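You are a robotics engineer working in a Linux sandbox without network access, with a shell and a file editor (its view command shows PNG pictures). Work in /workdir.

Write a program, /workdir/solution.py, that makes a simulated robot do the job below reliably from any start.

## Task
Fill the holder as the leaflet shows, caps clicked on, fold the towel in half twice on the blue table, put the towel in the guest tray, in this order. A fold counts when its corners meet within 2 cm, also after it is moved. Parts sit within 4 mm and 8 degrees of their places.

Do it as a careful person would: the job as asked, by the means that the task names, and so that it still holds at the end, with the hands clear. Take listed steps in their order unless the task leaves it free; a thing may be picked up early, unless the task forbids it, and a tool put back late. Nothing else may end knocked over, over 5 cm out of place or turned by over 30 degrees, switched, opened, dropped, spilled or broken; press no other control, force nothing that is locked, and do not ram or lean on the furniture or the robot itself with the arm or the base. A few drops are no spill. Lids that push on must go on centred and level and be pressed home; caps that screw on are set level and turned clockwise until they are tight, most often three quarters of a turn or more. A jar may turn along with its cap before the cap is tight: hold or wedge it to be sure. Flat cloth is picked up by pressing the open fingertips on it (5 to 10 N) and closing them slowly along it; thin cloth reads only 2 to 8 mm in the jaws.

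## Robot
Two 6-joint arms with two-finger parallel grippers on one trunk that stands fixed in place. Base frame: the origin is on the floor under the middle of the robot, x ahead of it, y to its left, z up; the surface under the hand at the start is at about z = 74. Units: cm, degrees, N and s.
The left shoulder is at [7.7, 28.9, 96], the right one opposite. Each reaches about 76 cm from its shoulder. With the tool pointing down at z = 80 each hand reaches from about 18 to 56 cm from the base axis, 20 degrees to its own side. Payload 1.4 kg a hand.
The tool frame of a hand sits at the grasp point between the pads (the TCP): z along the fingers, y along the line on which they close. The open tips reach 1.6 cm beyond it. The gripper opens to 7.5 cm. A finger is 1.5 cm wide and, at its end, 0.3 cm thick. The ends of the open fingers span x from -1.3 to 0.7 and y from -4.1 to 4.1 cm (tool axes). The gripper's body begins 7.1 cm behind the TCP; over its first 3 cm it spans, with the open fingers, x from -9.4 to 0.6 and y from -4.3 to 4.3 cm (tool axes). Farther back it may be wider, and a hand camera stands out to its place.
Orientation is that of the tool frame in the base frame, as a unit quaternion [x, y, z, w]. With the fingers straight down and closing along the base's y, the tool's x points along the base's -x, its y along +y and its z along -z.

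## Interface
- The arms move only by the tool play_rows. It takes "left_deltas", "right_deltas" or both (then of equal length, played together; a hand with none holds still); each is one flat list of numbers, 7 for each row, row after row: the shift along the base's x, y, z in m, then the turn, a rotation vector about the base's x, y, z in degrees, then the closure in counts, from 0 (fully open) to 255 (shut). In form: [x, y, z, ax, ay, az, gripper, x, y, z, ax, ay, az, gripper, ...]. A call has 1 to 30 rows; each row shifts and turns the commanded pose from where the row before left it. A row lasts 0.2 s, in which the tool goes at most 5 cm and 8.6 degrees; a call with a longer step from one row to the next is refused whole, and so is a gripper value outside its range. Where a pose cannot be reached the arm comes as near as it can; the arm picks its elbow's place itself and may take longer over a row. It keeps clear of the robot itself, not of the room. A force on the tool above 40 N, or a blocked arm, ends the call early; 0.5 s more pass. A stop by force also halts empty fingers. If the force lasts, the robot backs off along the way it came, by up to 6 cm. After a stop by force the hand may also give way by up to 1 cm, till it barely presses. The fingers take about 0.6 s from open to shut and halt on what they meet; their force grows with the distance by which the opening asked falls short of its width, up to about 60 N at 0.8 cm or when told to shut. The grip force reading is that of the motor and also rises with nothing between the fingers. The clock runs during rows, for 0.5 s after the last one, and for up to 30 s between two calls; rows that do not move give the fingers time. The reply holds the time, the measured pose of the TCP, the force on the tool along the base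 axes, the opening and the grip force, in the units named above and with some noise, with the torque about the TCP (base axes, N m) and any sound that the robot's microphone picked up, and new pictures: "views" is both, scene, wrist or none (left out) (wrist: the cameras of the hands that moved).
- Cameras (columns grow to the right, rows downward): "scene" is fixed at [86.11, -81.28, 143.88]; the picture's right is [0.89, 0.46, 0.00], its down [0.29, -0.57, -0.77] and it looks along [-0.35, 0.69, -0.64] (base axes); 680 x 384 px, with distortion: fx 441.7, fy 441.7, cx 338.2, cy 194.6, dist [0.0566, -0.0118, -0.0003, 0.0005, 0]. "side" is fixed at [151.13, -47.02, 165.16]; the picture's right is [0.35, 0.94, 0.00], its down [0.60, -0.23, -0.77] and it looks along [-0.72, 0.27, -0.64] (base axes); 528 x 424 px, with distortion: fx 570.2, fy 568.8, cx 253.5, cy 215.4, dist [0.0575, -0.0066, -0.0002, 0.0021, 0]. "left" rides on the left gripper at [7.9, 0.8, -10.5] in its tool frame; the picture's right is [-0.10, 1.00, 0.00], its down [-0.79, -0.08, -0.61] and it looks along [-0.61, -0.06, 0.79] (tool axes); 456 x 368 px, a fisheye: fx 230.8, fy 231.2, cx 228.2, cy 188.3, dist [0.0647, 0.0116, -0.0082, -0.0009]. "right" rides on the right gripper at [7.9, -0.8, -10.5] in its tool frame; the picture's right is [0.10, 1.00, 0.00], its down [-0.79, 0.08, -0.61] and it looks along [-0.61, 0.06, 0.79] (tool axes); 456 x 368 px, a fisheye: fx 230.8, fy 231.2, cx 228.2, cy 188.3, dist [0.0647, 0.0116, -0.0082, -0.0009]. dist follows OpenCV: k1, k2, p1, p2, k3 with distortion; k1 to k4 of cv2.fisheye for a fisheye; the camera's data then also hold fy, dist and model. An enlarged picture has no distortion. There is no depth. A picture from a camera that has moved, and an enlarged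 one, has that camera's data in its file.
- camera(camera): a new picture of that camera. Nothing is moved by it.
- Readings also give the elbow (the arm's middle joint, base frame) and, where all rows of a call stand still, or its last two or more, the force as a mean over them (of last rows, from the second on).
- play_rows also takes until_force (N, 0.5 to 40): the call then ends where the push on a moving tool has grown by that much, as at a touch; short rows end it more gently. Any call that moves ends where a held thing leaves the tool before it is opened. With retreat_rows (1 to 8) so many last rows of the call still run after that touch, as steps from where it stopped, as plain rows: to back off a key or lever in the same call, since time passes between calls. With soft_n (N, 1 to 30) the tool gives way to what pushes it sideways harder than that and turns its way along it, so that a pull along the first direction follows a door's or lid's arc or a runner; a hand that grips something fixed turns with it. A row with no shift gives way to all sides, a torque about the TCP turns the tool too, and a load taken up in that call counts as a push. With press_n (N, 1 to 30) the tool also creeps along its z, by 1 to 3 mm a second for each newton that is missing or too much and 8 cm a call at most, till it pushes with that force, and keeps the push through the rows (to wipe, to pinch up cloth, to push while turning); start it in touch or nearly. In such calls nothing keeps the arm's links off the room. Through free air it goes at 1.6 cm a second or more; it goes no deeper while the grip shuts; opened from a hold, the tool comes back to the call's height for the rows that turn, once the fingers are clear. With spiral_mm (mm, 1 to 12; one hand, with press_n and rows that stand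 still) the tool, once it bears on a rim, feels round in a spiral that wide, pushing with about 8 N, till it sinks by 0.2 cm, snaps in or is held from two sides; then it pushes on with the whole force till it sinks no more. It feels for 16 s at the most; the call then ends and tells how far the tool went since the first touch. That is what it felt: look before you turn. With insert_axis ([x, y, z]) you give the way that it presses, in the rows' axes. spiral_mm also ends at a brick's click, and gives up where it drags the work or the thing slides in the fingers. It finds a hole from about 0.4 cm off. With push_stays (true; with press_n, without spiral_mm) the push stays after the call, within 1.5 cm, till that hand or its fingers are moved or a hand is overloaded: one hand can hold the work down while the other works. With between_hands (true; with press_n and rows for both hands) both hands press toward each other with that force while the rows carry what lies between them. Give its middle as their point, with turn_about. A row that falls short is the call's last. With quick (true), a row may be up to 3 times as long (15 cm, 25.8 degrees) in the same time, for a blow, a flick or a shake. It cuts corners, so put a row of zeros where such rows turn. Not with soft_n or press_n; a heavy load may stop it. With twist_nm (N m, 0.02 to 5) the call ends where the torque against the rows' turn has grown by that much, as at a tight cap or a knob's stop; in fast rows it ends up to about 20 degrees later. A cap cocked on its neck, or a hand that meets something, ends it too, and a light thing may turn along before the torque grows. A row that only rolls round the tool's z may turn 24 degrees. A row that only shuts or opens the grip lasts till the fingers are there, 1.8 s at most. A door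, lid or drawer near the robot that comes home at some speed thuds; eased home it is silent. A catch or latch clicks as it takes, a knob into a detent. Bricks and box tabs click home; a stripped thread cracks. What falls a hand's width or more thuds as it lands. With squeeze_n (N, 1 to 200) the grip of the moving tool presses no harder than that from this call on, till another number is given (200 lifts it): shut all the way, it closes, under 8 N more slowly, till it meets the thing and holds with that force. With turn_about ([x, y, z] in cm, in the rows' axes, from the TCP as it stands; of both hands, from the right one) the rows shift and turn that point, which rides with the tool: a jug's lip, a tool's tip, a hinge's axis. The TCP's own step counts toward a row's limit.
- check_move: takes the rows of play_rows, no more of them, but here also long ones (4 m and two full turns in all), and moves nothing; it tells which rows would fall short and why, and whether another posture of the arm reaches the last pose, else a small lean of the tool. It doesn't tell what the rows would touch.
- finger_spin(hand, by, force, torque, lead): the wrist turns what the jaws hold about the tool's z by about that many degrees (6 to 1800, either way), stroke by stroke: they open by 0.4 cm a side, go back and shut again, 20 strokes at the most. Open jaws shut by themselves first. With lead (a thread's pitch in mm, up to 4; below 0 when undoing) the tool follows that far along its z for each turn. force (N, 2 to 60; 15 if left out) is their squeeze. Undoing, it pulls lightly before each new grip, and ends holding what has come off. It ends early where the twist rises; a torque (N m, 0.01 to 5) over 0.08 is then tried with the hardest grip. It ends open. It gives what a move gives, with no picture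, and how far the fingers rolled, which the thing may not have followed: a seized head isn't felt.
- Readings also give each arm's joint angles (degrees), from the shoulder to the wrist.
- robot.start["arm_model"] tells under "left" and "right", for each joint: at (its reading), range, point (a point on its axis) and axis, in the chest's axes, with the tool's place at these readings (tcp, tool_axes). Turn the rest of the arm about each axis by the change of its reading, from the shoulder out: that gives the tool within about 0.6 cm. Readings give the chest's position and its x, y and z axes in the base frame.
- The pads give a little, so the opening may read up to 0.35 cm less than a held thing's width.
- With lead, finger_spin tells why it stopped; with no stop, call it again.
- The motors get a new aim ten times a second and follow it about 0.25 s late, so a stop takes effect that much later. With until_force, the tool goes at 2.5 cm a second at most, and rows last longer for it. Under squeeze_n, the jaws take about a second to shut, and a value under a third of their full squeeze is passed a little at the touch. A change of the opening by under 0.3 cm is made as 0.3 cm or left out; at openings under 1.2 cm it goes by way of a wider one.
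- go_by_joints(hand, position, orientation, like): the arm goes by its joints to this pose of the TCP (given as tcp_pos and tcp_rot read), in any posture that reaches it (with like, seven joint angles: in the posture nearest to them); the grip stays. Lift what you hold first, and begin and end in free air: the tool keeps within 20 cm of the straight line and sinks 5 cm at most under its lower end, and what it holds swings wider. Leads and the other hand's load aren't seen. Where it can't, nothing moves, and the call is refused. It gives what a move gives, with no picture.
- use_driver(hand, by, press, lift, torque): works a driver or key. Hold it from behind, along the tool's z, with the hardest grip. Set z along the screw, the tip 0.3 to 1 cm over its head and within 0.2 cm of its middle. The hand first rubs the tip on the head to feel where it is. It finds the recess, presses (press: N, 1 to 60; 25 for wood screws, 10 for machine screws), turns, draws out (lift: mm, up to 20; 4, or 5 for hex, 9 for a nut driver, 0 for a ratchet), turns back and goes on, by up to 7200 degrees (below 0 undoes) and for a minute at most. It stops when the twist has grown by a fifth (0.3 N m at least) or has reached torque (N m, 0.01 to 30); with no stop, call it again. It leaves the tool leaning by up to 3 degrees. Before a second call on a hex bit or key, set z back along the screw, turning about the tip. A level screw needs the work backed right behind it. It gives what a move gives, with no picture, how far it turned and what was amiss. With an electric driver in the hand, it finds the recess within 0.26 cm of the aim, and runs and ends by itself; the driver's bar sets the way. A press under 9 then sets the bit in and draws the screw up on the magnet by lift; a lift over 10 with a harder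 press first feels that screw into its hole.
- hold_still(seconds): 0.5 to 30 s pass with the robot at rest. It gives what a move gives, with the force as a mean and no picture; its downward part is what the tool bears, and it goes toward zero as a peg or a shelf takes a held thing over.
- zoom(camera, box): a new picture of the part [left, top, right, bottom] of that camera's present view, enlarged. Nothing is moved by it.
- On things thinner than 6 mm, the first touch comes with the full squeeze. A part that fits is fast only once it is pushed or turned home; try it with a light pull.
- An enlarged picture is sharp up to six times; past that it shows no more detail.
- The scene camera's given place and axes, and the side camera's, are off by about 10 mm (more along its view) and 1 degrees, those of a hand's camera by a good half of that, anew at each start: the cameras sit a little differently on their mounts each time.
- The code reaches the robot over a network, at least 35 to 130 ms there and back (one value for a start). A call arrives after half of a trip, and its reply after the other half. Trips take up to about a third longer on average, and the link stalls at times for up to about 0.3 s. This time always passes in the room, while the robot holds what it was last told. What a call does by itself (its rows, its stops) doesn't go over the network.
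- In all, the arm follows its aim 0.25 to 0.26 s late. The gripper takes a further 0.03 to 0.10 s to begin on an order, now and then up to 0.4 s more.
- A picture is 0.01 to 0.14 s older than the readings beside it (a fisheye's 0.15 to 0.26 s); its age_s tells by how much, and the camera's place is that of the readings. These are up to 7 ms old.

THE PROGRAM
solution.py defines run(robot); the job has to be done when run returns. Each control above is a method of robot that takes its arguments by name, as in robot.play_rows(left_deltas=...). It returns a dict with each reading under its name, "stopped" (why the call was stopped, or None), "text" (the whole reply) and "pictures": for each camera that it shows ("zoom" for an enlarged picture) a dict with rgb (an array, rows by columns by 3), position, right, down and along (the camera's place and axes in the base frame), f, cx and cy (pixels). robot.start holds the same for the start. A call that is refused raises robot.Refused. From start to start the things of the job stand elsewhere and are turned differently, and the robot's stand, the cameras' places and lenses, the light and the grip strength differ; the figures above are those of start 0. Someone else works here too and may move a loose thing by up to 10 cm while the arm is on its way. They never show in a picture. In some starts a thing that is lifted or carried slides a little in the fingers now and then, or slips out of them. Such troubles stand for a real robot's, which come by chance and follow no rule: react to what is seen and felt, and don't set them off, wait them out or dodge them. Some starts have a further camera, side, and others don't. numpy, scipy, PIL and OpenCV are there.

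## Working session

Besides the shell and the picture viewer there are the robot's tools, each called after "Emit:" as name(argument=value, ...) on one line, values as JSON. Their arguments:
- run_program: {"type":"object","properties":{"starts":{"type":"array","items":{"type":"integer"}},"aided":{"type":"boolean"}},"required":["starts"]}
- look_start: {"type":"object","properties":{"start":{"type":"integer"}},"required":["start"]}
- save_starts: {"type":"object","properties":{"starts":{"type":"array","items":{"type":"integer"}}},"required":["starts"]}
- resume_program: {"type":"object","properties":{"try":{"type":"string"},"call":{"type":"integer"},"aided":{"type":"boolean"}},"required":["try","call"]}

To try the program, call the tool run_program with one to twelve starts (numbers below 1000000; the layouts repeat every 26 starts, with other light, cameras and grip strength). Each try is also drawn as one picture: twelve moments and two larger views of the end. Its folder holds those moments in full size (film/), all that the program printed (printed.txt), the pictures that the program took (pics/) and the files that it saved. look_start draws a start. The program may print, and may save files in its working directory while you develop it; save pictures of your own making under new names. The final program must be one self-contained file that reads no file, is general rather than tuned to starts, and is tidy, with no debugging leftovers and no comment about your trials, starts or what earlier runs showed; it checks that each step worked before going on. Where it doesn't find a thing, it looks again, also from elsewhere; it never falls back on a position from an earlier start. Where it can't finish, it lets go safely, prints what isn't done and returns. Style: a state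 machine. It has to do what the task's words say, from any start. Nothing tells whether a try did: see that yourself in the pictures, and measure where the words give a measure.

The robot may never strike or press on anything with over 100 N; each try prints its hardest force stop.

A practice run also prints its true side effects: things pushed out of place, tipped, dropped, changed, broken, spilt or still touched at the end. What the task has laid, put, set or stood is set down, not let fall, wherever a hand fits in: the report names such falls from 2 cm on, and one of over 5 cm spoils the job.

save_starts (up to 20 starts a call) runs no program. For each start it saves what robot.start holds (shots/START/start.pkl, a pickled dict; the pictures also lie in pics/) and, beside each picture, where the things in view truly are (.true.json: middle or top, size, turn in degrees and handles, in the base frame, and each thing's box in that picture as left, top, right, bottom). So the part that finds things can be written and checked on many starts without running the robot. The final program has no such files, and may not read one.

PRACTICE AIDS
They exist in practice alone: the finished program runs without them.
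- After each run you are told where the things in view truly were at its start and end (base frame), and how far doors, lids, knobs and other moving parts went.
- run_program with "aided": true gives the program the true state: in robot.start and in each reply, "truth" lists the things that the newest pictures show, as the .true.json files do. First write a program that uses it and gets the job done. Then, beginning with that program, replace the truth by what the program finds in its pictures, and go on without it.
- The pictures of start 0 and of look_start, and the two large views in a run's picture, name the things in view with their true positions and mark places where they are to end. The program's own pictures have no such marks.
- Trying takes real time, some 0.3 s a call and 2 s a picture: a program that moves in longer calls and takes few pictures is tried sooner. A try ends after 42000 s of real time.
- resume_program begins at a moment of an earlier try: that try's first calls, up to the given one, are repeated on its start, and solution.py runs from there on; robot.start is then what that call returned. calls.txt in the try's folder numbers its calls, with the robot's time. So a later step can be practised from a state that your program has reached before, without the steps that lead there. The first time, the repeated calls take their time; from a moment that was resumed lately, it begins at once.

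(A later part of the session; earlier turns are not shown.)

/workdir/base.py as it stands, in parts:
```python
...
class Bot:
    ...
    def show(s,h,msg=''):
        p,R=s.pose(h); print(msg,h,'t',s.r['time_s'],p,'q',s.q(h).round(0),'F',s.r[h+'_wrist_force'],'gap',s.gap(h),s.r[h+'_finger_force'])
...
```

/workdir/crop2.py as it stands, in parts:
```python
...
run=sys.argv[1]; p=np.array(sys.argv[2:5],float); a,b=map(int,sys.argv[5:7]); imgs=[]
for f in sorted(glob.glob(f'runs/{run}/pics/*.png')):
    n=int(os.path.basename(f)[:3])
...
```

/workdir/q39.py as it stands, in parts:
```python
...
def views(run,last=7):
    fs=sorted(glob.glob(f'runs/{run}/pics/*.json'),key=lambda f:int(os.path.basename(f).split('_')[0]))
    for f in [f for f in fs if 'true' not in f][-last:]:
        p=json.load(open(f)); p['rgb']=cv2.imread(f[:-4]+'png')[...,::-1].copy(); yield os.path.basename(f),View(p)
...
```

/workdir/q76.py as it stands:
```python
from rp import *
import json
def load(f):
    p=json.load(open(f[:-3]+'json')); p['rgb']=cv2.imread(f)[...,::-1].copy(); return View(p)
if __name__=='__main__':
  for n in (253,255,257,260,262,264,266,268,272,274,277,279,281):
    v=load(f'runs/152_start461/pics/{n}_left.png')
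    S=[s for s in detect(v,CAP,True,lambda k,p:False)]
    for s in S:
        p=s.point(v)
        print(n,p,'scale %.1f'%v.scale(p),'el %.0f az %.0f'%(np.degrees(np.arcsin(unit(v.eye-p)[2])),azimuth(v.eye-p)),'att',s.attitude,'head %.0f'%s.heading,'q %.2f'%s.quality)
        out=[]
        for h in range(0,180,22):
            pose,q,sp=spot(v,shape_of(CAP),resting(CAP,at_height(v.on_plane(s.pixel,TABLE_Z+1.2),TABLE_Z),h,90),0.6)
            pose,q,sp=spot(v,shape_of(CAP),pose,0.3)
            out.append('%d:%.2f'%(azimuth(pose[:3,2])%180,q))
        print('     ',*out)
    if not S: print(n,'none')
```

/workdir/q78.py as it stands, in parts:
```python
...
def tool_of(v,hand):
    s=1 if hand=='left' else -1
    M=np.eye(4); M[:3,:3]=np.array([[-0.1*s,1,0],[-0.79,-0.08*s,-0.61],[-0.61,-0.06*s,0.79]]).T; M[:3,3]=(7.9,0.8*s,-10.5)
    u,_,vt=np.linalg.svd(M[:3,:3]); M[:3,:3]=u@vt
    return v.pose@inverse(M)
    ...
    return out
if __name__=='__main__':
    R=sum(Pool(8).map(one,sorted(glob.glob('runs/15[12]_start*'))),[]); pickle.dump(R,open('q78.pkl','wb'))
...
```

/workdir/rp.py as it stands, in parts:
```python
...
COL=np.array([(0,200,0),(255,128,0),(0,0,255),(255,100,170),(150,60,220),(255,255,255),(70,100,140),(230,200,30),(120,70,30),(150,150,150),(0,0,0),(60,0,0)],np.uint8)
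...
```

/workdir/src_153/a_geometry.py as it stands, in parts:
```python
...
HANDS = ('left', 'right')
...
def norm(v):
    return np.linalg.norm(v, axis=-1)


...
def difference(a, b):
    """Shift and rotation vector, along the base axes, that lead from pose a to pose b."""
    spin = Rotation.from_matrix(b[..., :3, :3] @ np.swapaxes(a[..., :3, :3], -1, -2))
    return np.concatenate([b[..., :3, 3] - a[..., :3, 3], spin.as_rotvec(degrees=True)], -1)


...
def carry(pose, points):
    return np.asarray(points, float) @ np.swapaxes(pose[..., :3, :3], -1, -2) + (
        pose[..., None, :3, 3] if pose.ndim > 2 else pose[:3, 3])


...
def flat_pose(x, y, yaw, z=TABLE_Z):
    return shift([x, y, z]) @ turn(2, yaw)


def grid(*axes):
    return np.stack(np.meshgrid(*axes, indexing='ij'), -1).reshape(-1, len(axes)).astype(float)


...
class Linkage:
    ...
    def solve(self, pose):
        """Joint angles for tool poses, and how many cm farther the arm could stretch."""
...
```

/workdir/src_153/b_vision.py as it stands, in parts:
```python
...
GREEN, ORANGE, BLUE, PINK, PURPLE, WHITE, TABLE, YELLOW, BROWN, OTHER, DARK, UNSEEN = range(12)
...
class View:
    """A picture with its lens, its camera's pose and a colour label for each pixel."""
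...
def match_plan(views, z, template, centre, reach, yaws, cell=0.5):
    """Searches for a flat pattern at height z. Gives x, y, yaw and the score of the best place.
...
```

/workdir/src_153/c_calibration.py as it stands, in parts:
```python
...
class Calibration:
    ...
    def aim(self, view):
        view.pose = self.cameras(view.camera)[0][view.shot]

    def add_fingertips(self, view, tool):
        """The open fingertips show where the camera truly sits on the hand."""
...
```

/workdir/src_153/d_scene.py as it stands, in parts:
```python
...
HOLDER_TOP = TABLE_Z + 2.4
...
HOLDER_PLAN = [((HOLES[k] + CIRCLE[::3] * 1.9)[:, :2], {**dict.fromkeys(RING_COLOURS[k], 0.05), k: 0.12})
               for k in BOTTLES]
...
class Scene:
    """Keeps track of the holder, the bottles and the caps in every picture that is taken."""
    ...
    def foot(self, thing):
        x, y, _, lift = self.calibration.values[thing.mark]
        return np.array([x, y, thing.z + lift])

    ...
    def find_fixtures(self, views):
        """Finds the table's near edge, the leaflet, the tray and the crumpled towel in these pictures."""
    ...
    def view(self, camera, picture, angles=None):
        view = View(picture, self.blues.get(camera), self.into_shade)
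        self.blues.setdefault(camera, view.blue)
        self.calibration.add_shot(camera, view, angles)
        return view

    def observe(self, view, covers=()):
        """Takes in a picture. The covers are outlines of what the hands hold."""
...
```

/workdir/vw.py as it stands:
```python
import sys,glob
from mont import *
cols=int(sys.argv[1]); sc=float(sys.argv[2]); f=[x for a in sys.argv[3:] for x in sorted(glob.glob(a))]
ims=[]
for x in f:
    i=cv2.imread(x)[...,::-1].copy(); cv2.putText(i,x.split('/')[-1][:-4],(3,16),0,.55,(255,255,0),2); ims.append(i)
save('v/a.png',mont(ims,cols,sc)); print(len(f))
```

View /workdir/runs/153_start472/film.png

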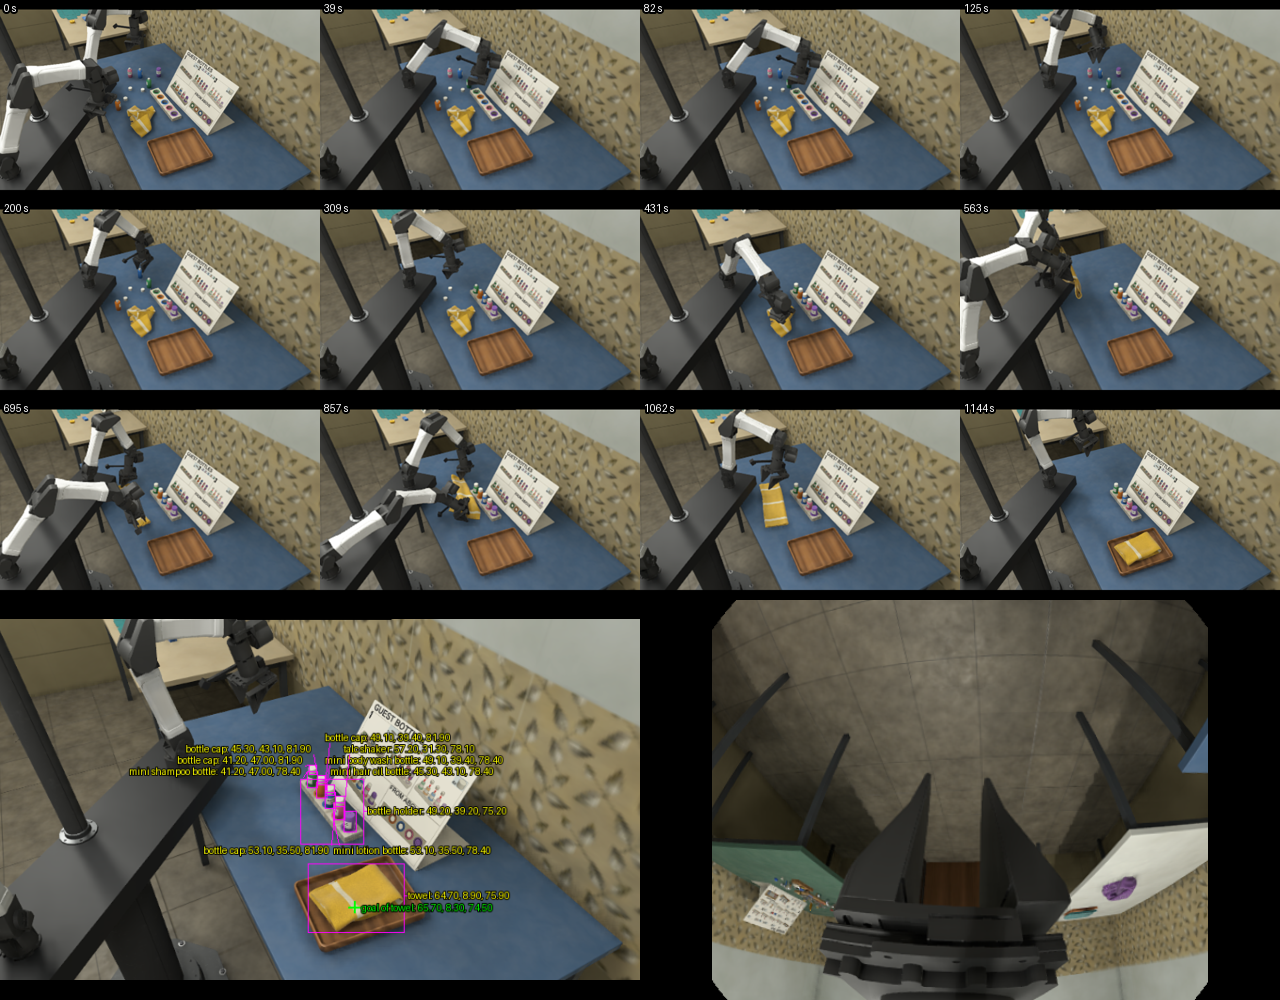

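```bash
cd /workdir && sed -n '/def holder_gone/,$p' src/d_scene.py; sed -n '/^def find_holder/,/^def [a-z_]*(/p' src/b_vision.py; grep -n -B1 -A8 "^HOLDER_PLAN" src/*.py | cut -d- -f3-; sed -n '/def find_fixtures/,/def find_heap/p' src/d_scene.py; cat > q80.py <<'E'
from q76 import *
ims=[]
for n in ('001_side','002_scene','003_left','008_left','011_left','015_right'):
    v=load(f'runs/153_start472/pics/{n}.png'); print(n,v.blue,match_plan([v],HOLDER_TOP,HOLDER_PLAN,(49,39),8,np.arange(-57,-32,3),0.35))
    ims+= [v.image.astype(np.uint8),COL[v.labels]]
show(ims,4)
E
python q80.py
```

```text
    def holder_gone(self, view):
        labels = view.label(view.project(carry(self.holder, np.c_[PLATE * (1, 0.6), np.full(len(PLATE), 2.4)])))
        return np.sum(labels == TABLE) > 6 and self.sigma(view, self.holder_mark, UP * HOLDER_TOP) < 0.7

    def search_holder(self, view):
        if self.holder_mark is None or self.holder_support < 4:
            plan, _ = match_plan([view], HOLDER_TOP, HOLDER_PLAN, (52, 5), 36, np.arange(-180, 180, 4), 0.5)
        else:
            x, y, yaw = self.calibration.plan(self.holder_mark)
            plan, _ = match_plan([view], HOLDER_TOP, HOLDER_PLAN, (x, y), 14, yaw + np.arange(-48, 49, 4), 0.5)
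        plan, score = match_plan([view], HOLDER_TOP, HOLDER_PLAN, plan, 1.5, plan[2] + np.arange(-3, 3.5, 1), 0.2)
        if score < 0.6:
            return
        if self.holder_mark is None:
            self.holder_mark = self.calibration.add_landmark(*plan)
        else:
            self.renew_holder(plan, 1.0)
        for hole in HOLES[::4]:
            self.calibration.add_bearing(view, self.holder_mark, hole + UP * HOLDER_TOP,
                                         carry(flat_pose(*plan, HOLDER_TOP), hole), 0.5 * np.eye(2))
        self.calibration.solve()


PLATE = grid([-13.8, -8.4, -2.8, 2.8, 8.4, 13.8], [-2.4, -1.2, 0, 1.2, 2.4])
src/d_scene.py:12:HOLDER_PLAN = [((HOLES[k] + CIRCLE[::3] * 1.9)[:, :2], {**dict.fromkeys(RING_COLOURS[k], 0.05), k: 0.12})
               for k in BOTTLES]

                (np.r_[grid(np.arange(-12, 13, 3), [-5.5, 5.5]), grid([-16.5, 16.5], [-2, 0, 2])],
                 {TABLE: 0.15, YELLOW: 0.1, WHITE: -0.1})]

TRAY_HALF = np.array([10.0, 13.5])
TRAY_Z = TABLE_Z + 1.6
TRAY_FLOOR = 0.5
TRAY_RIM = np.r_[grid([-1, 1], np.linspace(-0.8, 0.8, 7)), grid(np.linspace(-0.8, 0.8, 7), [-1, 1])]
TRAY_PLAN = [(np.concatenate([TRAY_RIM * (TRAY_HALF - inward) for inward in (0.2, 0.9, 2)]),
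    def find_fixtures(self, views):
        """Finds the table's near edge, the leaflet, the tray and the crumpled towel in these pictures."""
        for view in views:
            self.calibration.aim(view)
        holder, yaw = self.holder, self.calibration.plan(self.holder_mark)[2]
        plan, score = match_plan(views, TABLE_Z, EDGE_PLAN, carry(holder, [0, -32, 0]), 10, yaw + np.arange(-30, 31, 1.5))
        if score > 0.6:
            self.table = flat_pose(*plan)
        plan, score = match_plan(views, TABLE_Z, LEAFLET_PLAN, carry(holder, [0, 12, 0]), 20, yaw + np.arange(-20, 21, 2))
        if score > 0.55:
            self.leaflet = flat_pose(*plan)
        self.find_tray(views, carry(holder, [25, -10, 0]), 30)
        self.find_heap(views)

    def find_heap(self, views):
001_side [ -0.25   0.21 104.24] (array([ 48.3 ,  39.35, -45.  ]), 0.5529534220695496)
002_scene [ -0.25   0.21 118.5 ] (array([ 49.7,  41.1, -48. ]), 0.5449202060699463)
003_left [ -0.29   0.2  121.62] (array([ 56.7,  46.7, -33. ]), 0.17755191028118134)
008_left [ -0.25   0.18 122.35] (array([ 53.2,  31.3, -54. ]), 0.031089721247553825)
011_left [ -0.26   0.19 113.12] (array([ 48.3 ,  40.75, -48.  ]), 0.5039924383163452)
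015_right [ -0.26   0.21 127.03] (array([ 54.25,  31.3 , -57.  ]), 0.15486711263656616)
```

View /workdir/v/a.png

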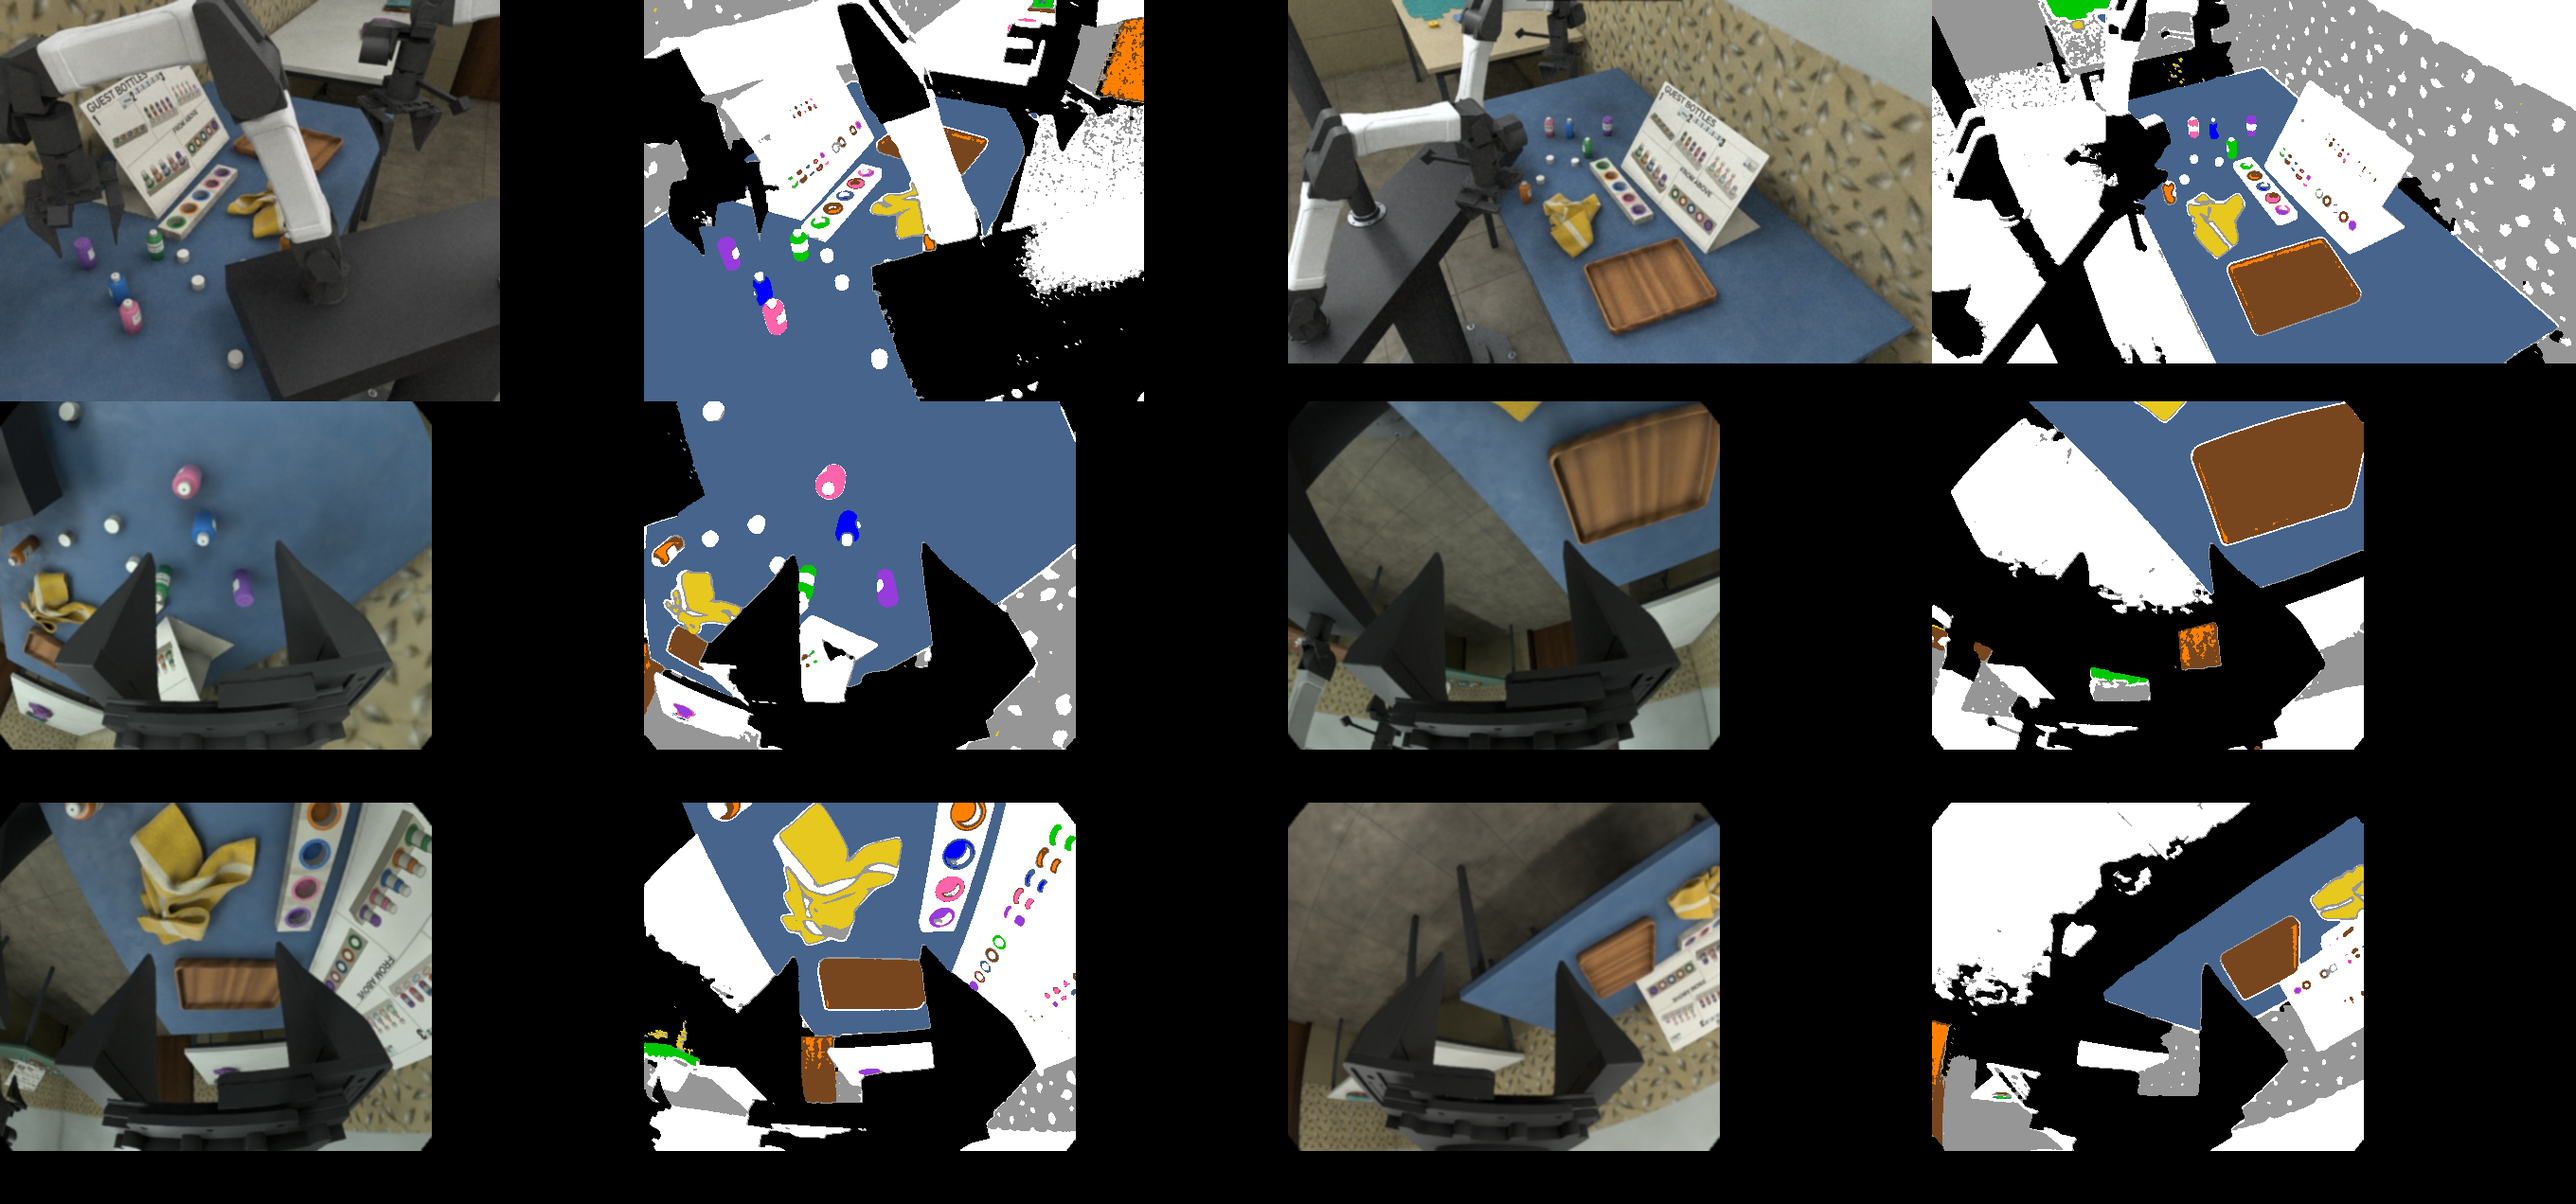

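```bash
cd /workdir && cat > q81.py <<'E'
from q76 import *
from multiprocessing import Pool
H={0:(63.3,3.9),1:(57.5,-2),2:(57.5,18),3:(62.5,-7),4:(49.1,39.2),5:(57.5,-12),6:(57.5,-12),7:(63.3,25.1),8:(53.4,-13.8),9:(62.5,3),14:(63.3,11),15:(56.2,11),16:(63.3,3.9),17:(56.2,11),18:(47.5,8),19:(52.5,-7),20:(57.5,-2),21:(52.5,-7),22:(47.5,-2),23:(57.5,8),24:(47.5,-2),25:(52.5,-7)}
def one(f):
    s=int(f.split('start')[1].split('/')[0]); v=load(f)
    plan,_=match_plan([v],HOLDER_TOP,HOLDER_PLAN,(52,5),40,np.arange(-180,180,4),0.5)
    plan,sc=match_plan([v],HOLDER_TOP,HOLDER_PLAN,plan,1.5,plan[2]+np.arange(-3,3.5,1),0.2)
    hull=v.hull(carry(flat_pose(*plan),grid([-16,16],[-4,4],[0,2.4])))
    cv2.fillConvexPoly(v.labels,hull.round().astype(np.int32),int(DARK))
    p2,_=match_plan([v],HOLDER_TOP,HOLDER_PLAN,(52,5),40,np.arange(-180,180,4),0.5)
    p2,s2=match_plan([v],HOLDER_TOP,HOLDER_PLAN,p2,1.5,p2[2]+np.arange(-3,3.5,1),0.2)
    return round(sc,2),round(s2,2),s,s%26,f.split('_')[-1][:-4],round(float(norm(plan[:2]-H.get(s%26,plan[:2]))),1)
fs=[f for r in ('148','151','152','153') for c in ('scene','side') for f in glob.glob(f'runs/{r}_start*/pics/000_{c}.png')]
R=sorted(Pool(2).map(one,fs)); print(len(R))
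for r in R[:16]: print(r)
print('false',sorted(r[1] for r in R)[-12:]); print('wrong',[r for r in R if r[-1]>6])
E
time python q81.py; sed -n '/^def unknown_scene/,/^$/p' src/*.py; sed -n 187,222p src/d_scene.py
```

```text
92
(0.34, 0.3, 434, 18, 'scene', 29.8)
(0.35, 0.33, 465, 23, 'scene', 30.1)
(0.35, 0.35, 437, 21, 'scene', 12.1)
(0.36, 0.35, 466, 24, 'side', 6.6)
(0.41, 0.3, 464, 22, 'side', 1.5)
(0.42, 0.31, 460, 18, 'scene', 1.3)
(0.44, 0.31, 441, 25, 'side', 0.4)
(0.44, 0.36, 463, 21, 'scene', 5.0)
(0.48, 0.3, 446, 4, 'side', 1.3)
(0.48, 0.32, 438, 22, 'side', 3.0)
(0.48, 0.35, 453, 11, 'side', 0.0)
(0.48, 0.39, 459, 17, 'scene', 0.9)
(0.5, 0.34, 452, 10, 'side', 0.0)
(0.52, 0.3, 440, 24, 'side', 0.5)
(0.54, 0.32, 444, 2, 'side', 4.5)
(0.56, 0.33, 454, 12, 'side', 0.0)
false [0.36, 0.36, 0.36, 0.36, 0.36, 0.37, 0.37, 0.38, 0.38, 0.38, 0.39, 0.39]
wrong [(0.34, 0.3, 434, 18, 'scene', 29.8), (0.35, 0.33, 465, 23, 'scene', 30.1), (0.35, 0.35, 437, 21, 'scene', 12.1), (0.36, 0.35, 466, 24, 'side', 6.6)]
def unknown_scene(link):
    """A scene of which nothing is known yet, and the two arms in it."""
    scene = Scene()
    left, right = arms = [Arm(hand, link, scene) for hand in HANDS]
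    left.other, right.other = right, left
    return scene, arms


    def fixture_gap(self, points, hollow=False):
        """Distance from the holder, the leaflet and the tray; of a hollow tray only the rim counts."""
        if self.holder_mark is None:
            return np.full(np.shape(points)[:-1], 99.0)
        gap = box_gap(self.holder, np.r_[-HOLDER_HALF, -5], np.r_[HOLDER_HALF, 2.4], points)
        if self.tray is not None:
            tray = box_gap(self.tray, np.r_[-TRAY_HALF, -5], np.r_[TRAY_HALF, 2.8], points)
            gap = np.minimum(gap, np.hypot(tray.clip(0), self.within_tray(points).clip(0)) if hollow else tray)
        if self.leaflet is not None:
            gap = np.minimum(gap, leaflet_gap(self.leaflet, points))
        return gap

    def within_tray(self, points):
        """How far points lie in from the tray's rim."""
        return (TRAY_HALF - 0.6 - abs(carry(inverse(self.tray), points)[..., :2])).min(-1)

    def things_gap(self, points, skip=()):
        """Distance from the bottles and the caps. Of all that is taken for the same bottle, the surest counts."""
        gap = np.full(np.shape(points)[:-1], 99.0)
        for thing in self.things:
            rivals = [other.support for other in self.things if other.kind == thing.kind != CAP]
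            if thing not in skip and (thing.seated or thing.support >= max([0.45] + rivals)):
                foot, (radius, height) = self.foot(thing), thing.size
                gap = np.minimum(gap, post_gap(foot, radius, foot[2] + height, points))
        return gap

    def gap(self, points, skip=(), hollow=False, margin=0.0):
        """Distance from everything on the table but the towel; an unseen leaflet is taken to be wide and near."""
        gap = np.minimum(self.fixture_gap(points, hollow), self.things_gap(points, skip) - margin)
        if self.leaflet is None and self.holder_mark is not None:
            gap = np.minimum(gap, leaflet_gap(self.holder @ shift([0, 4, 0]), points, 36.0))
        return gap

    def heap_gap(self, points):
        """Distance of points from the crumpled towel."""
real	0m10.905s
user	0m20.109s
sys	0m0.277s
```

```bash
cd /workdir && P=runs/153_start472/pics; python vw.py 8 0.5 $(ls $P/*.png | awk -F/ '{split($NF,a,"_"); if (a[1]+0>=16 && a[1]+0<=125 && $NF !~ /side|scene/) print}'); sed -n '/^class Link/,/^def unknown_scene/p' src/e_arm.py | grep -n -A22 "def look\b\|def look(\|def __init__" | head -90; cat mock.py | head -50
```

```text
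43
4:    def __init__(self, robot):
5-        self.robot = robot
6-        self.readings = dict(robot.start)
7-        self.fixed_cameras = [camera for camera in ('side', 'scene') if camera in robot.start['pictures']]
8-        self.snaps = 0
9-
10-    def call(self, control, **arguments):
11-        try:
12-            reply = getattr(self.robot, control)(**arguments)
13-        except self.robot.Refused as refusal:
14-            raise Trouble(f'{control} was refused: {refusal}') from refusal
15-        self.readings.update(reply)
16-        self.snaps += 'snap' in str(reply.get('heard'))
17-        return reply
18-
19-    def picture(self, camera):
20-        return self.call('camera', camera=camera)['pictures'][camera]
21-
22-    def play(self, rows, **options):
23-        """Plays rows for one arm or both, and goes on after one that falls a little short. Gives the last reply."""
24-        start = shortfall = 0
25-        while True:
26-            parts = {arm: np.array(part[start:start + 30], float) for arm, part in rows.items()}
--
42:    def __init__(self, hand, link, scene):
43-        self.hand, self.link, self.scene = hand, link, scene
44-        self.calibration = scene.calibration
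45-        self.linkage = self.calibration.linkages[hand]
46-        self.home = tool_pose([20, 50 * self.linkage.side, 100], 55 * self.linkage.side, 15)
47-        self.closure, self.misses = 0.0, 0
48-        self.drift = np.eye(4)
49-        self.command, self.lag, self.sense = self.read_pose, np.zeros(6), np.ones(6)
50-        self.load = self.grasp = self.other = None
51-
52-    def reading(self, name):
53-        return self.link.readings[f'{self.hand}_{name}']
54-
55-    @property
56-    def angles(self):
57-        return self.linkage.angles(self.reading('joint angles'))
58-
59-    @property
60-    def gap(self):
61-        return self.reading('finger_gap')
62-
63-    @property
64-    def has_load(self):
--
277:    def look(self):
278-        """Takes a picture with the hand's camera and lets the scene take it in."""
279-        calibration = self.calibration
280-        view = self.scene.view(self.hand, self.link.picture(self.hand), self.angles)
281-        self.drift = np.eye(4)
282-        if self.gap > FULL_OPENING - 0.05:
283-            calibration.add_fingertips(view, self.read_pose)
284-        covers = [] if self.load is None else hulls_of(view, shape_of(self.load.kind), self.pose @ self.grasp)
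285-        view.seen = self.scene.observe(view, covers)
286-        calibration.aim(view)
287-        drift = twist(calibration.values[calibration.blocks[self.hand][calibration.DRIFT]])
288-        self.drift = view.pose @ drift @ inverse(view.pose)
289-        return view
290-
291-
292-def unknown_scene(link):
"""kinematic dry run of solution.py from the snapshot in resume.txt:  python mock.py RUN CALL"""
import sys,os,pickle,runpy,numpy as np
run,n=sys.argv[1],int(sys.argv[2]); d='/workdir/runs/mock_'+run.split('_')[1]; os.makedirs(d,exist_ok=True)
C=pickle.load(open(f'/workdir/runs/{run}/calls.pkl','rb')); tr=[c[2]['truth'] for c in C if c[2].get('truth')][-1]
tr2=[c[2]['truth'] for c in pickle.load(open(f'/workdir/runs/{os.environ.get("TR",run)}/calls.pkl','rb')) if c[2].get('truth')][-1]
os.chdir(d); G=runpy.run_path('/workdir/solution.py'); G=G['run'].__globals__
class R:
    class Refused(Exception): pass
    start={**next(c[2] for c in C[:n][::-1] if 'left_tcp_pos' in c[2]),'truth':tr}
def call(self,control,**k):
    r=self.readings; out=dict(stopped=None,text='',time_s=0,truth=tr if len(G['_CALLS'])<int(os.environ.get('AT',0)) else tr2)
    for h in G['HANDS']:
        if h+'_deltas' in k:
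            P=G['shift'](r[h+'_tcp_pos']); P[:3,:3]=G['Rotation'].from_quat(r[h+'_tcp_rot']).as_matrix()
            rows=np.reshape(k[h+'_deltas'],(-1,7))
            assert (np.linalg.norm(rows[:,:3],axis=1)<=.05).all() and (np.linalg.norm(rows[:,3:6],axis=1)<=8.6).all(),'row too long'
            for row in rows: P=G['stepped'](P,row[:6]*G['ROW_UNITS'])
            lk=G['Linkage'](h); a=lk.solve(P)[0]; s=lk.side
            r[h+'_joint angles']=[-s*a[0],a[1],0,a[2]+90,a[3]+90,s*a[4]+90,s*a[5]]
            r[h+'_tcp_pos']=P[:3,3]; r[h+'_tcp_rot']=G['Rotation'].from_matrix(P[:3,:3]).as_quat(); r[h+'_finger_gap']=max(.9,7.5*(1-rows[-1,6]/255))
    return {**r,**out,'pictures':{}}
G['_call']=call; import types; G['Arm'].look=lambda s:types.SimpleNamespace(label_at=lambda p:0); G['shot']=lambda *a,**k:None; G['zoomin']=G['zoomtip']=lambda *a,**k:None; G['_snap']=lambda *a:None
def _f(s,*a,**k): return G['Corner'](s.pose,s.side,1.0)
G['Corner'].fitted=_f; G['film']=lambda *a:None; G['release']=G['_release']; G['Footprint'].still_there=lambda *a:True
G['Job'].view_towel=lambda s:'finish'; G['holds_cloth']=lambda a:a.closure>250
G['run'](R())
```

View /workdir/v/a.png

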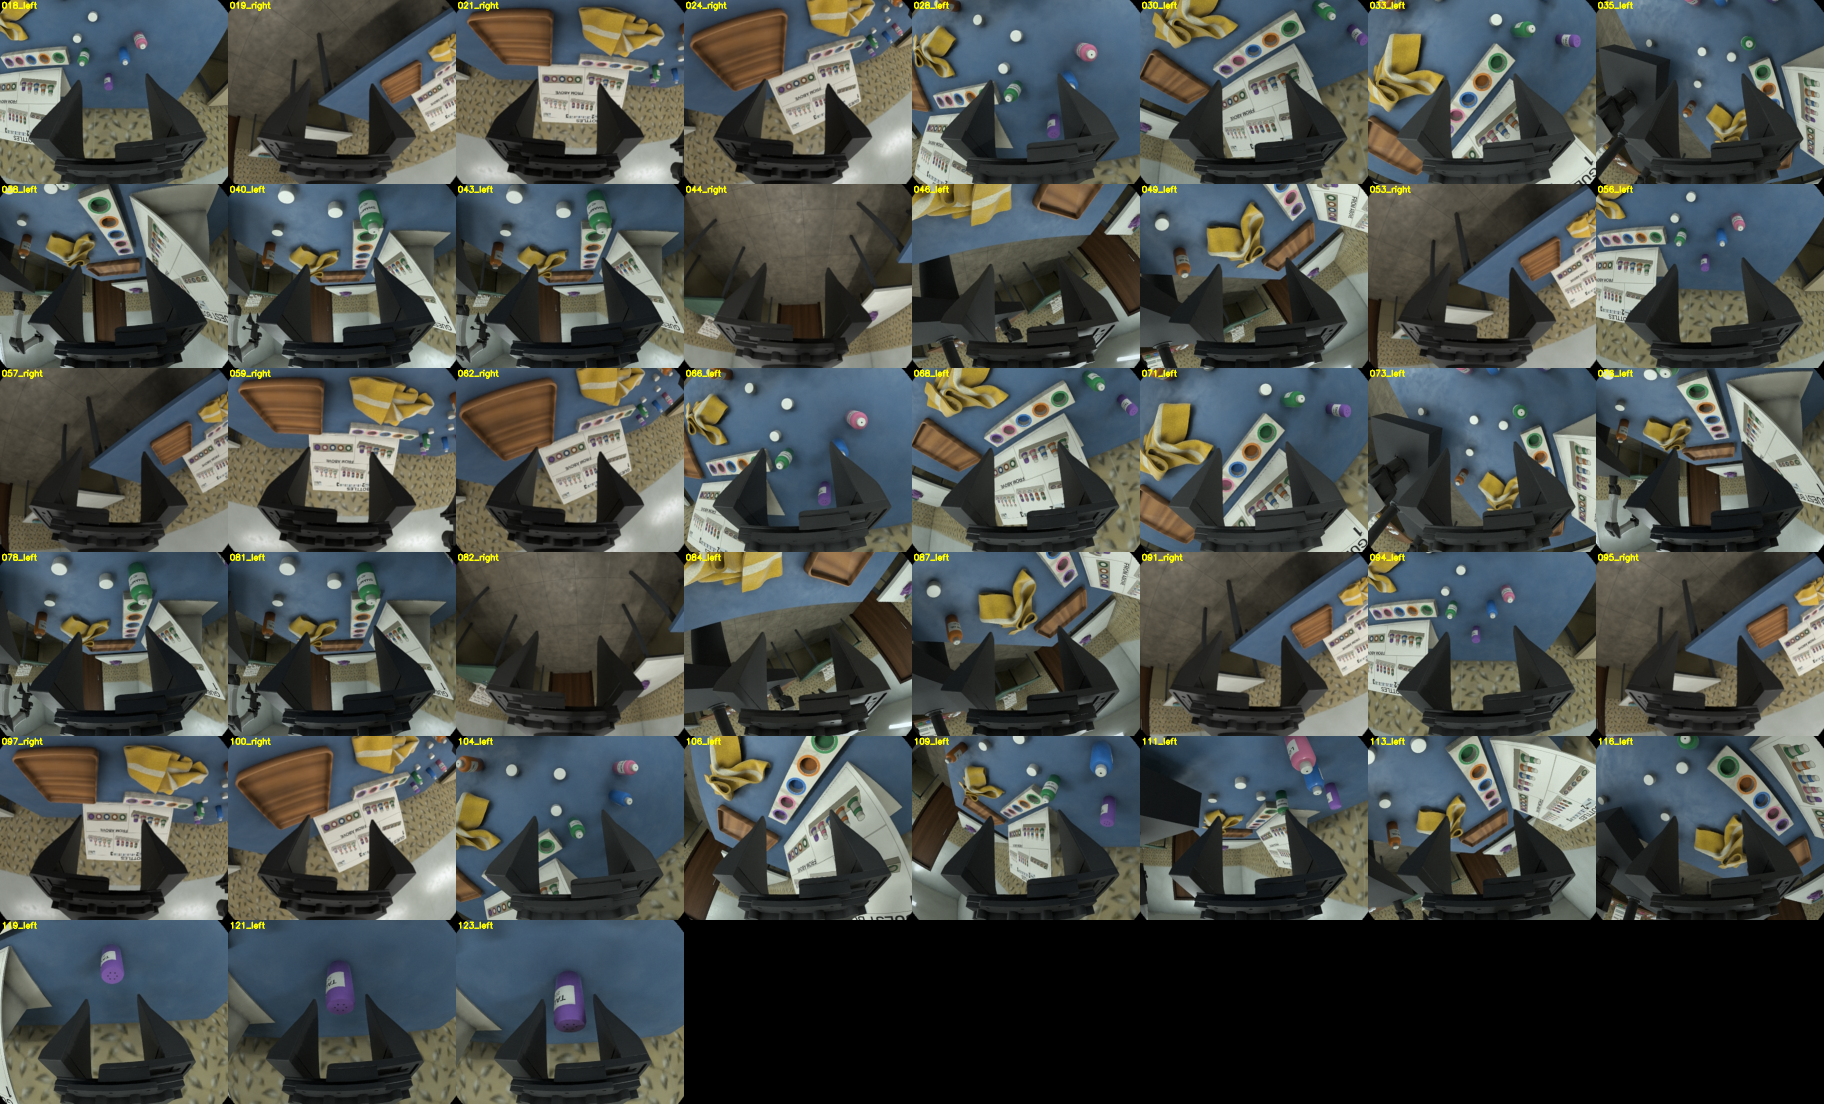

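```bash
cd /workdir && cat > q82.py <<'E'
from q78 import *
def replay(run,a,b,verbose=True):
    sc=Scene(); cal=sc.calibration; views=[]
    for f in sorted(glob.glob(f'runs/{run}/pics/*.png')):
        n,cam=os.path.basename(f)[:-4].split('_'); n=int(n)
        if not a<=n<=b: continue
        p=json.load(open(f[:-3]+'json')); p['rgb']=cv2.imread(f)[...,::-1].copy()
        if cam in HANDS:
            T=tool_of(View(p),cam); v=sc.view(cam,p,cal.linkages[cam].solve(T)[0]); cal.add_fingertips(v,T)
        else: v=sc.view(cam,p)
        seen=sc.observe(v); cal.aim(v); views.append(v)
        if verbose: print(n,cam,'holder',sc.holder_mark is not None and np.array(cal.plan(sc.holder_mark)).round(1),sc.holder_support,'seen',len(seen),'lost',list(sc.last_known),difference(v.given,v.pose).round(1),' '.join('%d:%.0f,%.0f/%.0f'%(t.kind,*sc.foot(t)[:2],t.support) for t in sorted(sc.things,key=lambda t:t.kind) if t.support>.45))
    if sc.holder_mark is not None: sc.find_fixtures(views)
    print('->',sc.table is not None,sc.tray is not None,sc.leaflet is not None,list(sc.last_known)); return sc
if __name__=='__main__':
    for a,b in ((16,40),(92,116)): replay('153_start472',a,b)
E
time python q82.py
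```

```text
16 side holder [ 48.3  39.5 -44. ] 0.0 seen 0 lost [] [ 0. -0.  0. -0. -0. -0.] 0:33,53/1 3:17,60/1 4:35,67/1 5:5,45/1 5:31,48/1
17 scene holder [ 49.3  40.1 -44.8] 3.0 seen 5 lost [] [ 0.  -0.3 -0.  -0.2  0.   0.4] 0:34,54/1 1:24,28/1 2:25,62/1 3:18,61/1 4:36,68/2 5:5,46/1 5:32,49/2 5:25,37/1
18 left holder [ 49.3  39.7 -44.2] 7.0 seen 5 lost [] [ 0.4  1.1 -0.8  0.1 -2.1  0.7] 0:34,53/2 1:24,28/1 2:25,62/2 3:18,60/2 4:36,67/2 5:5,45/1 5:32,48/2 5:25,37/1 5:24,47/1
19 right holder [ 49.3  39.7 -44.2] 7.0 seen 0 lost [] [-0.1  0.   0.   0.1  0.2 -0. ] 0:34,53/2 1:24,28/1 2:25,62/2 3:18,60/2 4:36,67/2 5:5,45/1 5:32,48/2 5:25,37/1 5:24,47/1
21 right holder [ 49.3  39.7 -44.2] 7.0 seen 0 lost [] [-0.2 -0.2 -0.2 -0.8  0.4 -0. ] 0:34,53/2 1:24,28/1 2:25,62/2 3:18,60/2 4:36,67/2 5:5,45/1 5:32,48/2 5:25,37/1 5:24,47/1
24 right holder [ 49.6  39.8 -44.1] 7.0 seen 7 lost [] [-0.2  0.8 -0.1  2.7 -1.7 -0.1] 0:35,53/3 1:25,28/1 2:25,62/3 3:18,60/3 4:37,67/3 5:6,45/1 5:32,48/3 5:25,37/1 5:24,47/1
28 left holder [ 49.5  39.9 -44.3] 10.0 seen 8 lost [] [ 0.7  1.  -1.5  0.1 -2.2  1.5] 0:34,53/4 1:25,28/1 2:25,62/4 3:18,61/4 4:37,67/4 5:6,46/1 5:32,48/4 5:25,37/2 5:24,47/2
30 left holder [ 49.6  39.9 -44.3] 14.0 seen 2 lost [] [ 1.5  0.8 -0.6 -0.9 -1.3  0.6] 0:35,53/5 1:25,28/1 2:25,62/4 3:18,61/4 4:37,67/5 5:6,46/1 5:32,48/4 5:25,37/2 5:24,47/2
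33 left holder [ 49.6  40.  -44.3] 17.0 seen 3 lost [] [ 1.3  0.8 -1.4 -1.1 -1.3  1.6] 0:35,54/5 1:25,28/1 2:25,62/4 3:18,61/4 4:37,67/6 5:6,46/1 5:32,48/5 5:25,37/2 5:24,47/2
35 left holder [ 49.4  39.9 -44.3] 18.0 seen 6 lost [] [ 0.1 -0.6 -1.3 -0.8 -1.7  1.3] 0:34,54/6 1:25,28/2 2:25,62/4 3:18,61/4 4:37,67/6 5:6,45/2 5:32,48/6 5:25,37/3 5:24,47/3
38 left holder [ 49.5  40.  -44.3] 21.0 seen 3 lost [] [ 0.6 -0.3 -0.1 -0.5 -1.7  1.1] 0:35,54/6 1:25,28/3 2:25,62/4 3:18,61/4 4:37,68/6 5:6,46/2 5:32,49/6 5:25,37/4 5:24,47/3
40 left holder [ 49.6  40.1 -44.3] 24.0 seen 4 lost [] [ 1.  -0.1 -0.1 -0.5 -1.9  1.2] 0:35,54/7 1:25,28/3 2:25,62/4 3:18,61/4 4:37,68/6 5:6,46/2 5:32,49/7 5:25,37/5 5:24,47/4
-> False True True []
92 side holder [ 48.3  39.5 -44. ] 0.0 seen 0 lost [] [ 0. -0.  0. -0. -0. -0.] 0:33,53/1 3:17,60/1 4:35,67/1 5:23,47/1 5:5,45/1
93 scene holder [ 49.4  40.2 -44.7] 3.0 seen 5 lost [] [-0.  -0.3  0.  -0.2 -0.1  0.5] 0:34,54/1 1:24,28/1 2:25,62/1 3:18,61/1 4:36,67/2 5:24,47/2 5:6,46/1 5:25,37/1
94 left holder [ 49.4  39.7 -44.2] 7.0 seen 5 lost [] [ 0.6  1.1 -0.8 -0.  -2.   0.8] 0:34,53/2 1:24,28/1 2:25,62/2 3:18,60/2 4:36,67/2 5:24,47/3 5:6,45/1 5:25,37/1 5:32,48/1
95 right holder [ 49.4  39.7 -44.2] 7.0 seen 0 lost [] [-0.1  0.   0.   0.1  0.2 -0. ] 0:34,53/2 1:24,28/1 2:25,62/2 3:18,60/2 4:36,67/2 5:24,47/3 5:6,45/1 5:25,37/1 5:32,48/1
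97 right holder [ 49.5  39.8 -44.2] 7.0 seen 6 lost [] [-0.2  0.7 -0.2  3.2 -1.2  0.3] 0:34,53/3 1:25,28/1 2:25,62/3 3:18,60/2 4:37,67/3 5:24,47/3 5:6,45/1 5:25,37/1 5:32,48/2
100 right holder [ 49.5  39.8 -44.2] 7.0 seen 7 lost [] [ 0.1  0.6 -0.2  2.8 -1.5 -0.3] 0:34,53/4 1:25,28/1 2:25,62/4 3:18,60/3 4:37,67/4 5:24,47/4 5:6,45/1 5:25,37/2 5:32,48/2
104 left holder [ 49.4  39.8 -44.2] 8.0 seen 7 lost [] [ 0.7  1.  -1.5 -0.8 -2.2  1.3] 0:34,53/5 1:25,28/1 2:25,62/4 3:18,60/4 4:37,67/4 5:24,47/5 5:6,45/1 5:25,37/3 5:32,48/3
106 left holder [ 49.5  39.8 -44.2] 10.0 seen 0 lost [] [ 1.1  0.3 -0.9 -1.2 -1.5  1.2] 0:34,53/5 1:25,28/1 2:25,62/4 3:18,60/4 4:37,67/4 5:24,47/5 5:6,45/1 5:25,37/3 5:32,48/3
109 left holder [ 49.5  39.9 -44.1] 13.0 seen 7 lost [] [ 1.2  0.3 -0.6 -0.2 -1.8  1.5] 0:34,53/5 1:25,28/2 2:25,62/5 3:18,61/4 4:37,67/5 5:24,47/6 5:6,45/1 5:25,37/4 5:32,48/4
111 left holder [ 49.4  39.8 -44.1] 13.0 seen 7 lost [] [ 1.1 -0.2 -0.4  0.1 -2.2  1.3] 0:34,53/6 1:25,28/2 2:25,62/6 3:18,60/5 4:36,67/6 5:24,47/7 5:6,45/1 5:25,37/5 5:32,48/5
113 left holder [ 49.4  39.8 -44.1] 16.0 seen 3 lost [] [ 0.6 -0.6 -0.2 -1.1 -1.4  0.6] 0:34,53/6 1:25,28/3 2:25,62/6 3:18,61/5 4:36,67/6 5:24,47/7 5:6,45/1 5:25,37/5 5:32,48/6
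116 left holder [ 49.5  39.9 -44.2] 19.0 seen 5 lost [] [-0.1 -0.4 -1.  -1.3 -1.   1.3] 0:34,53/7 1:25,28/3 2:25,62/6 3:18,61/5 4:36,67/6 5:24,47/7 5:6,45/2 5:25,37/6 5:32,48/6
-> True True True []
real	0m5.480s
user	0m5.582s
sys	0m0.131s
```

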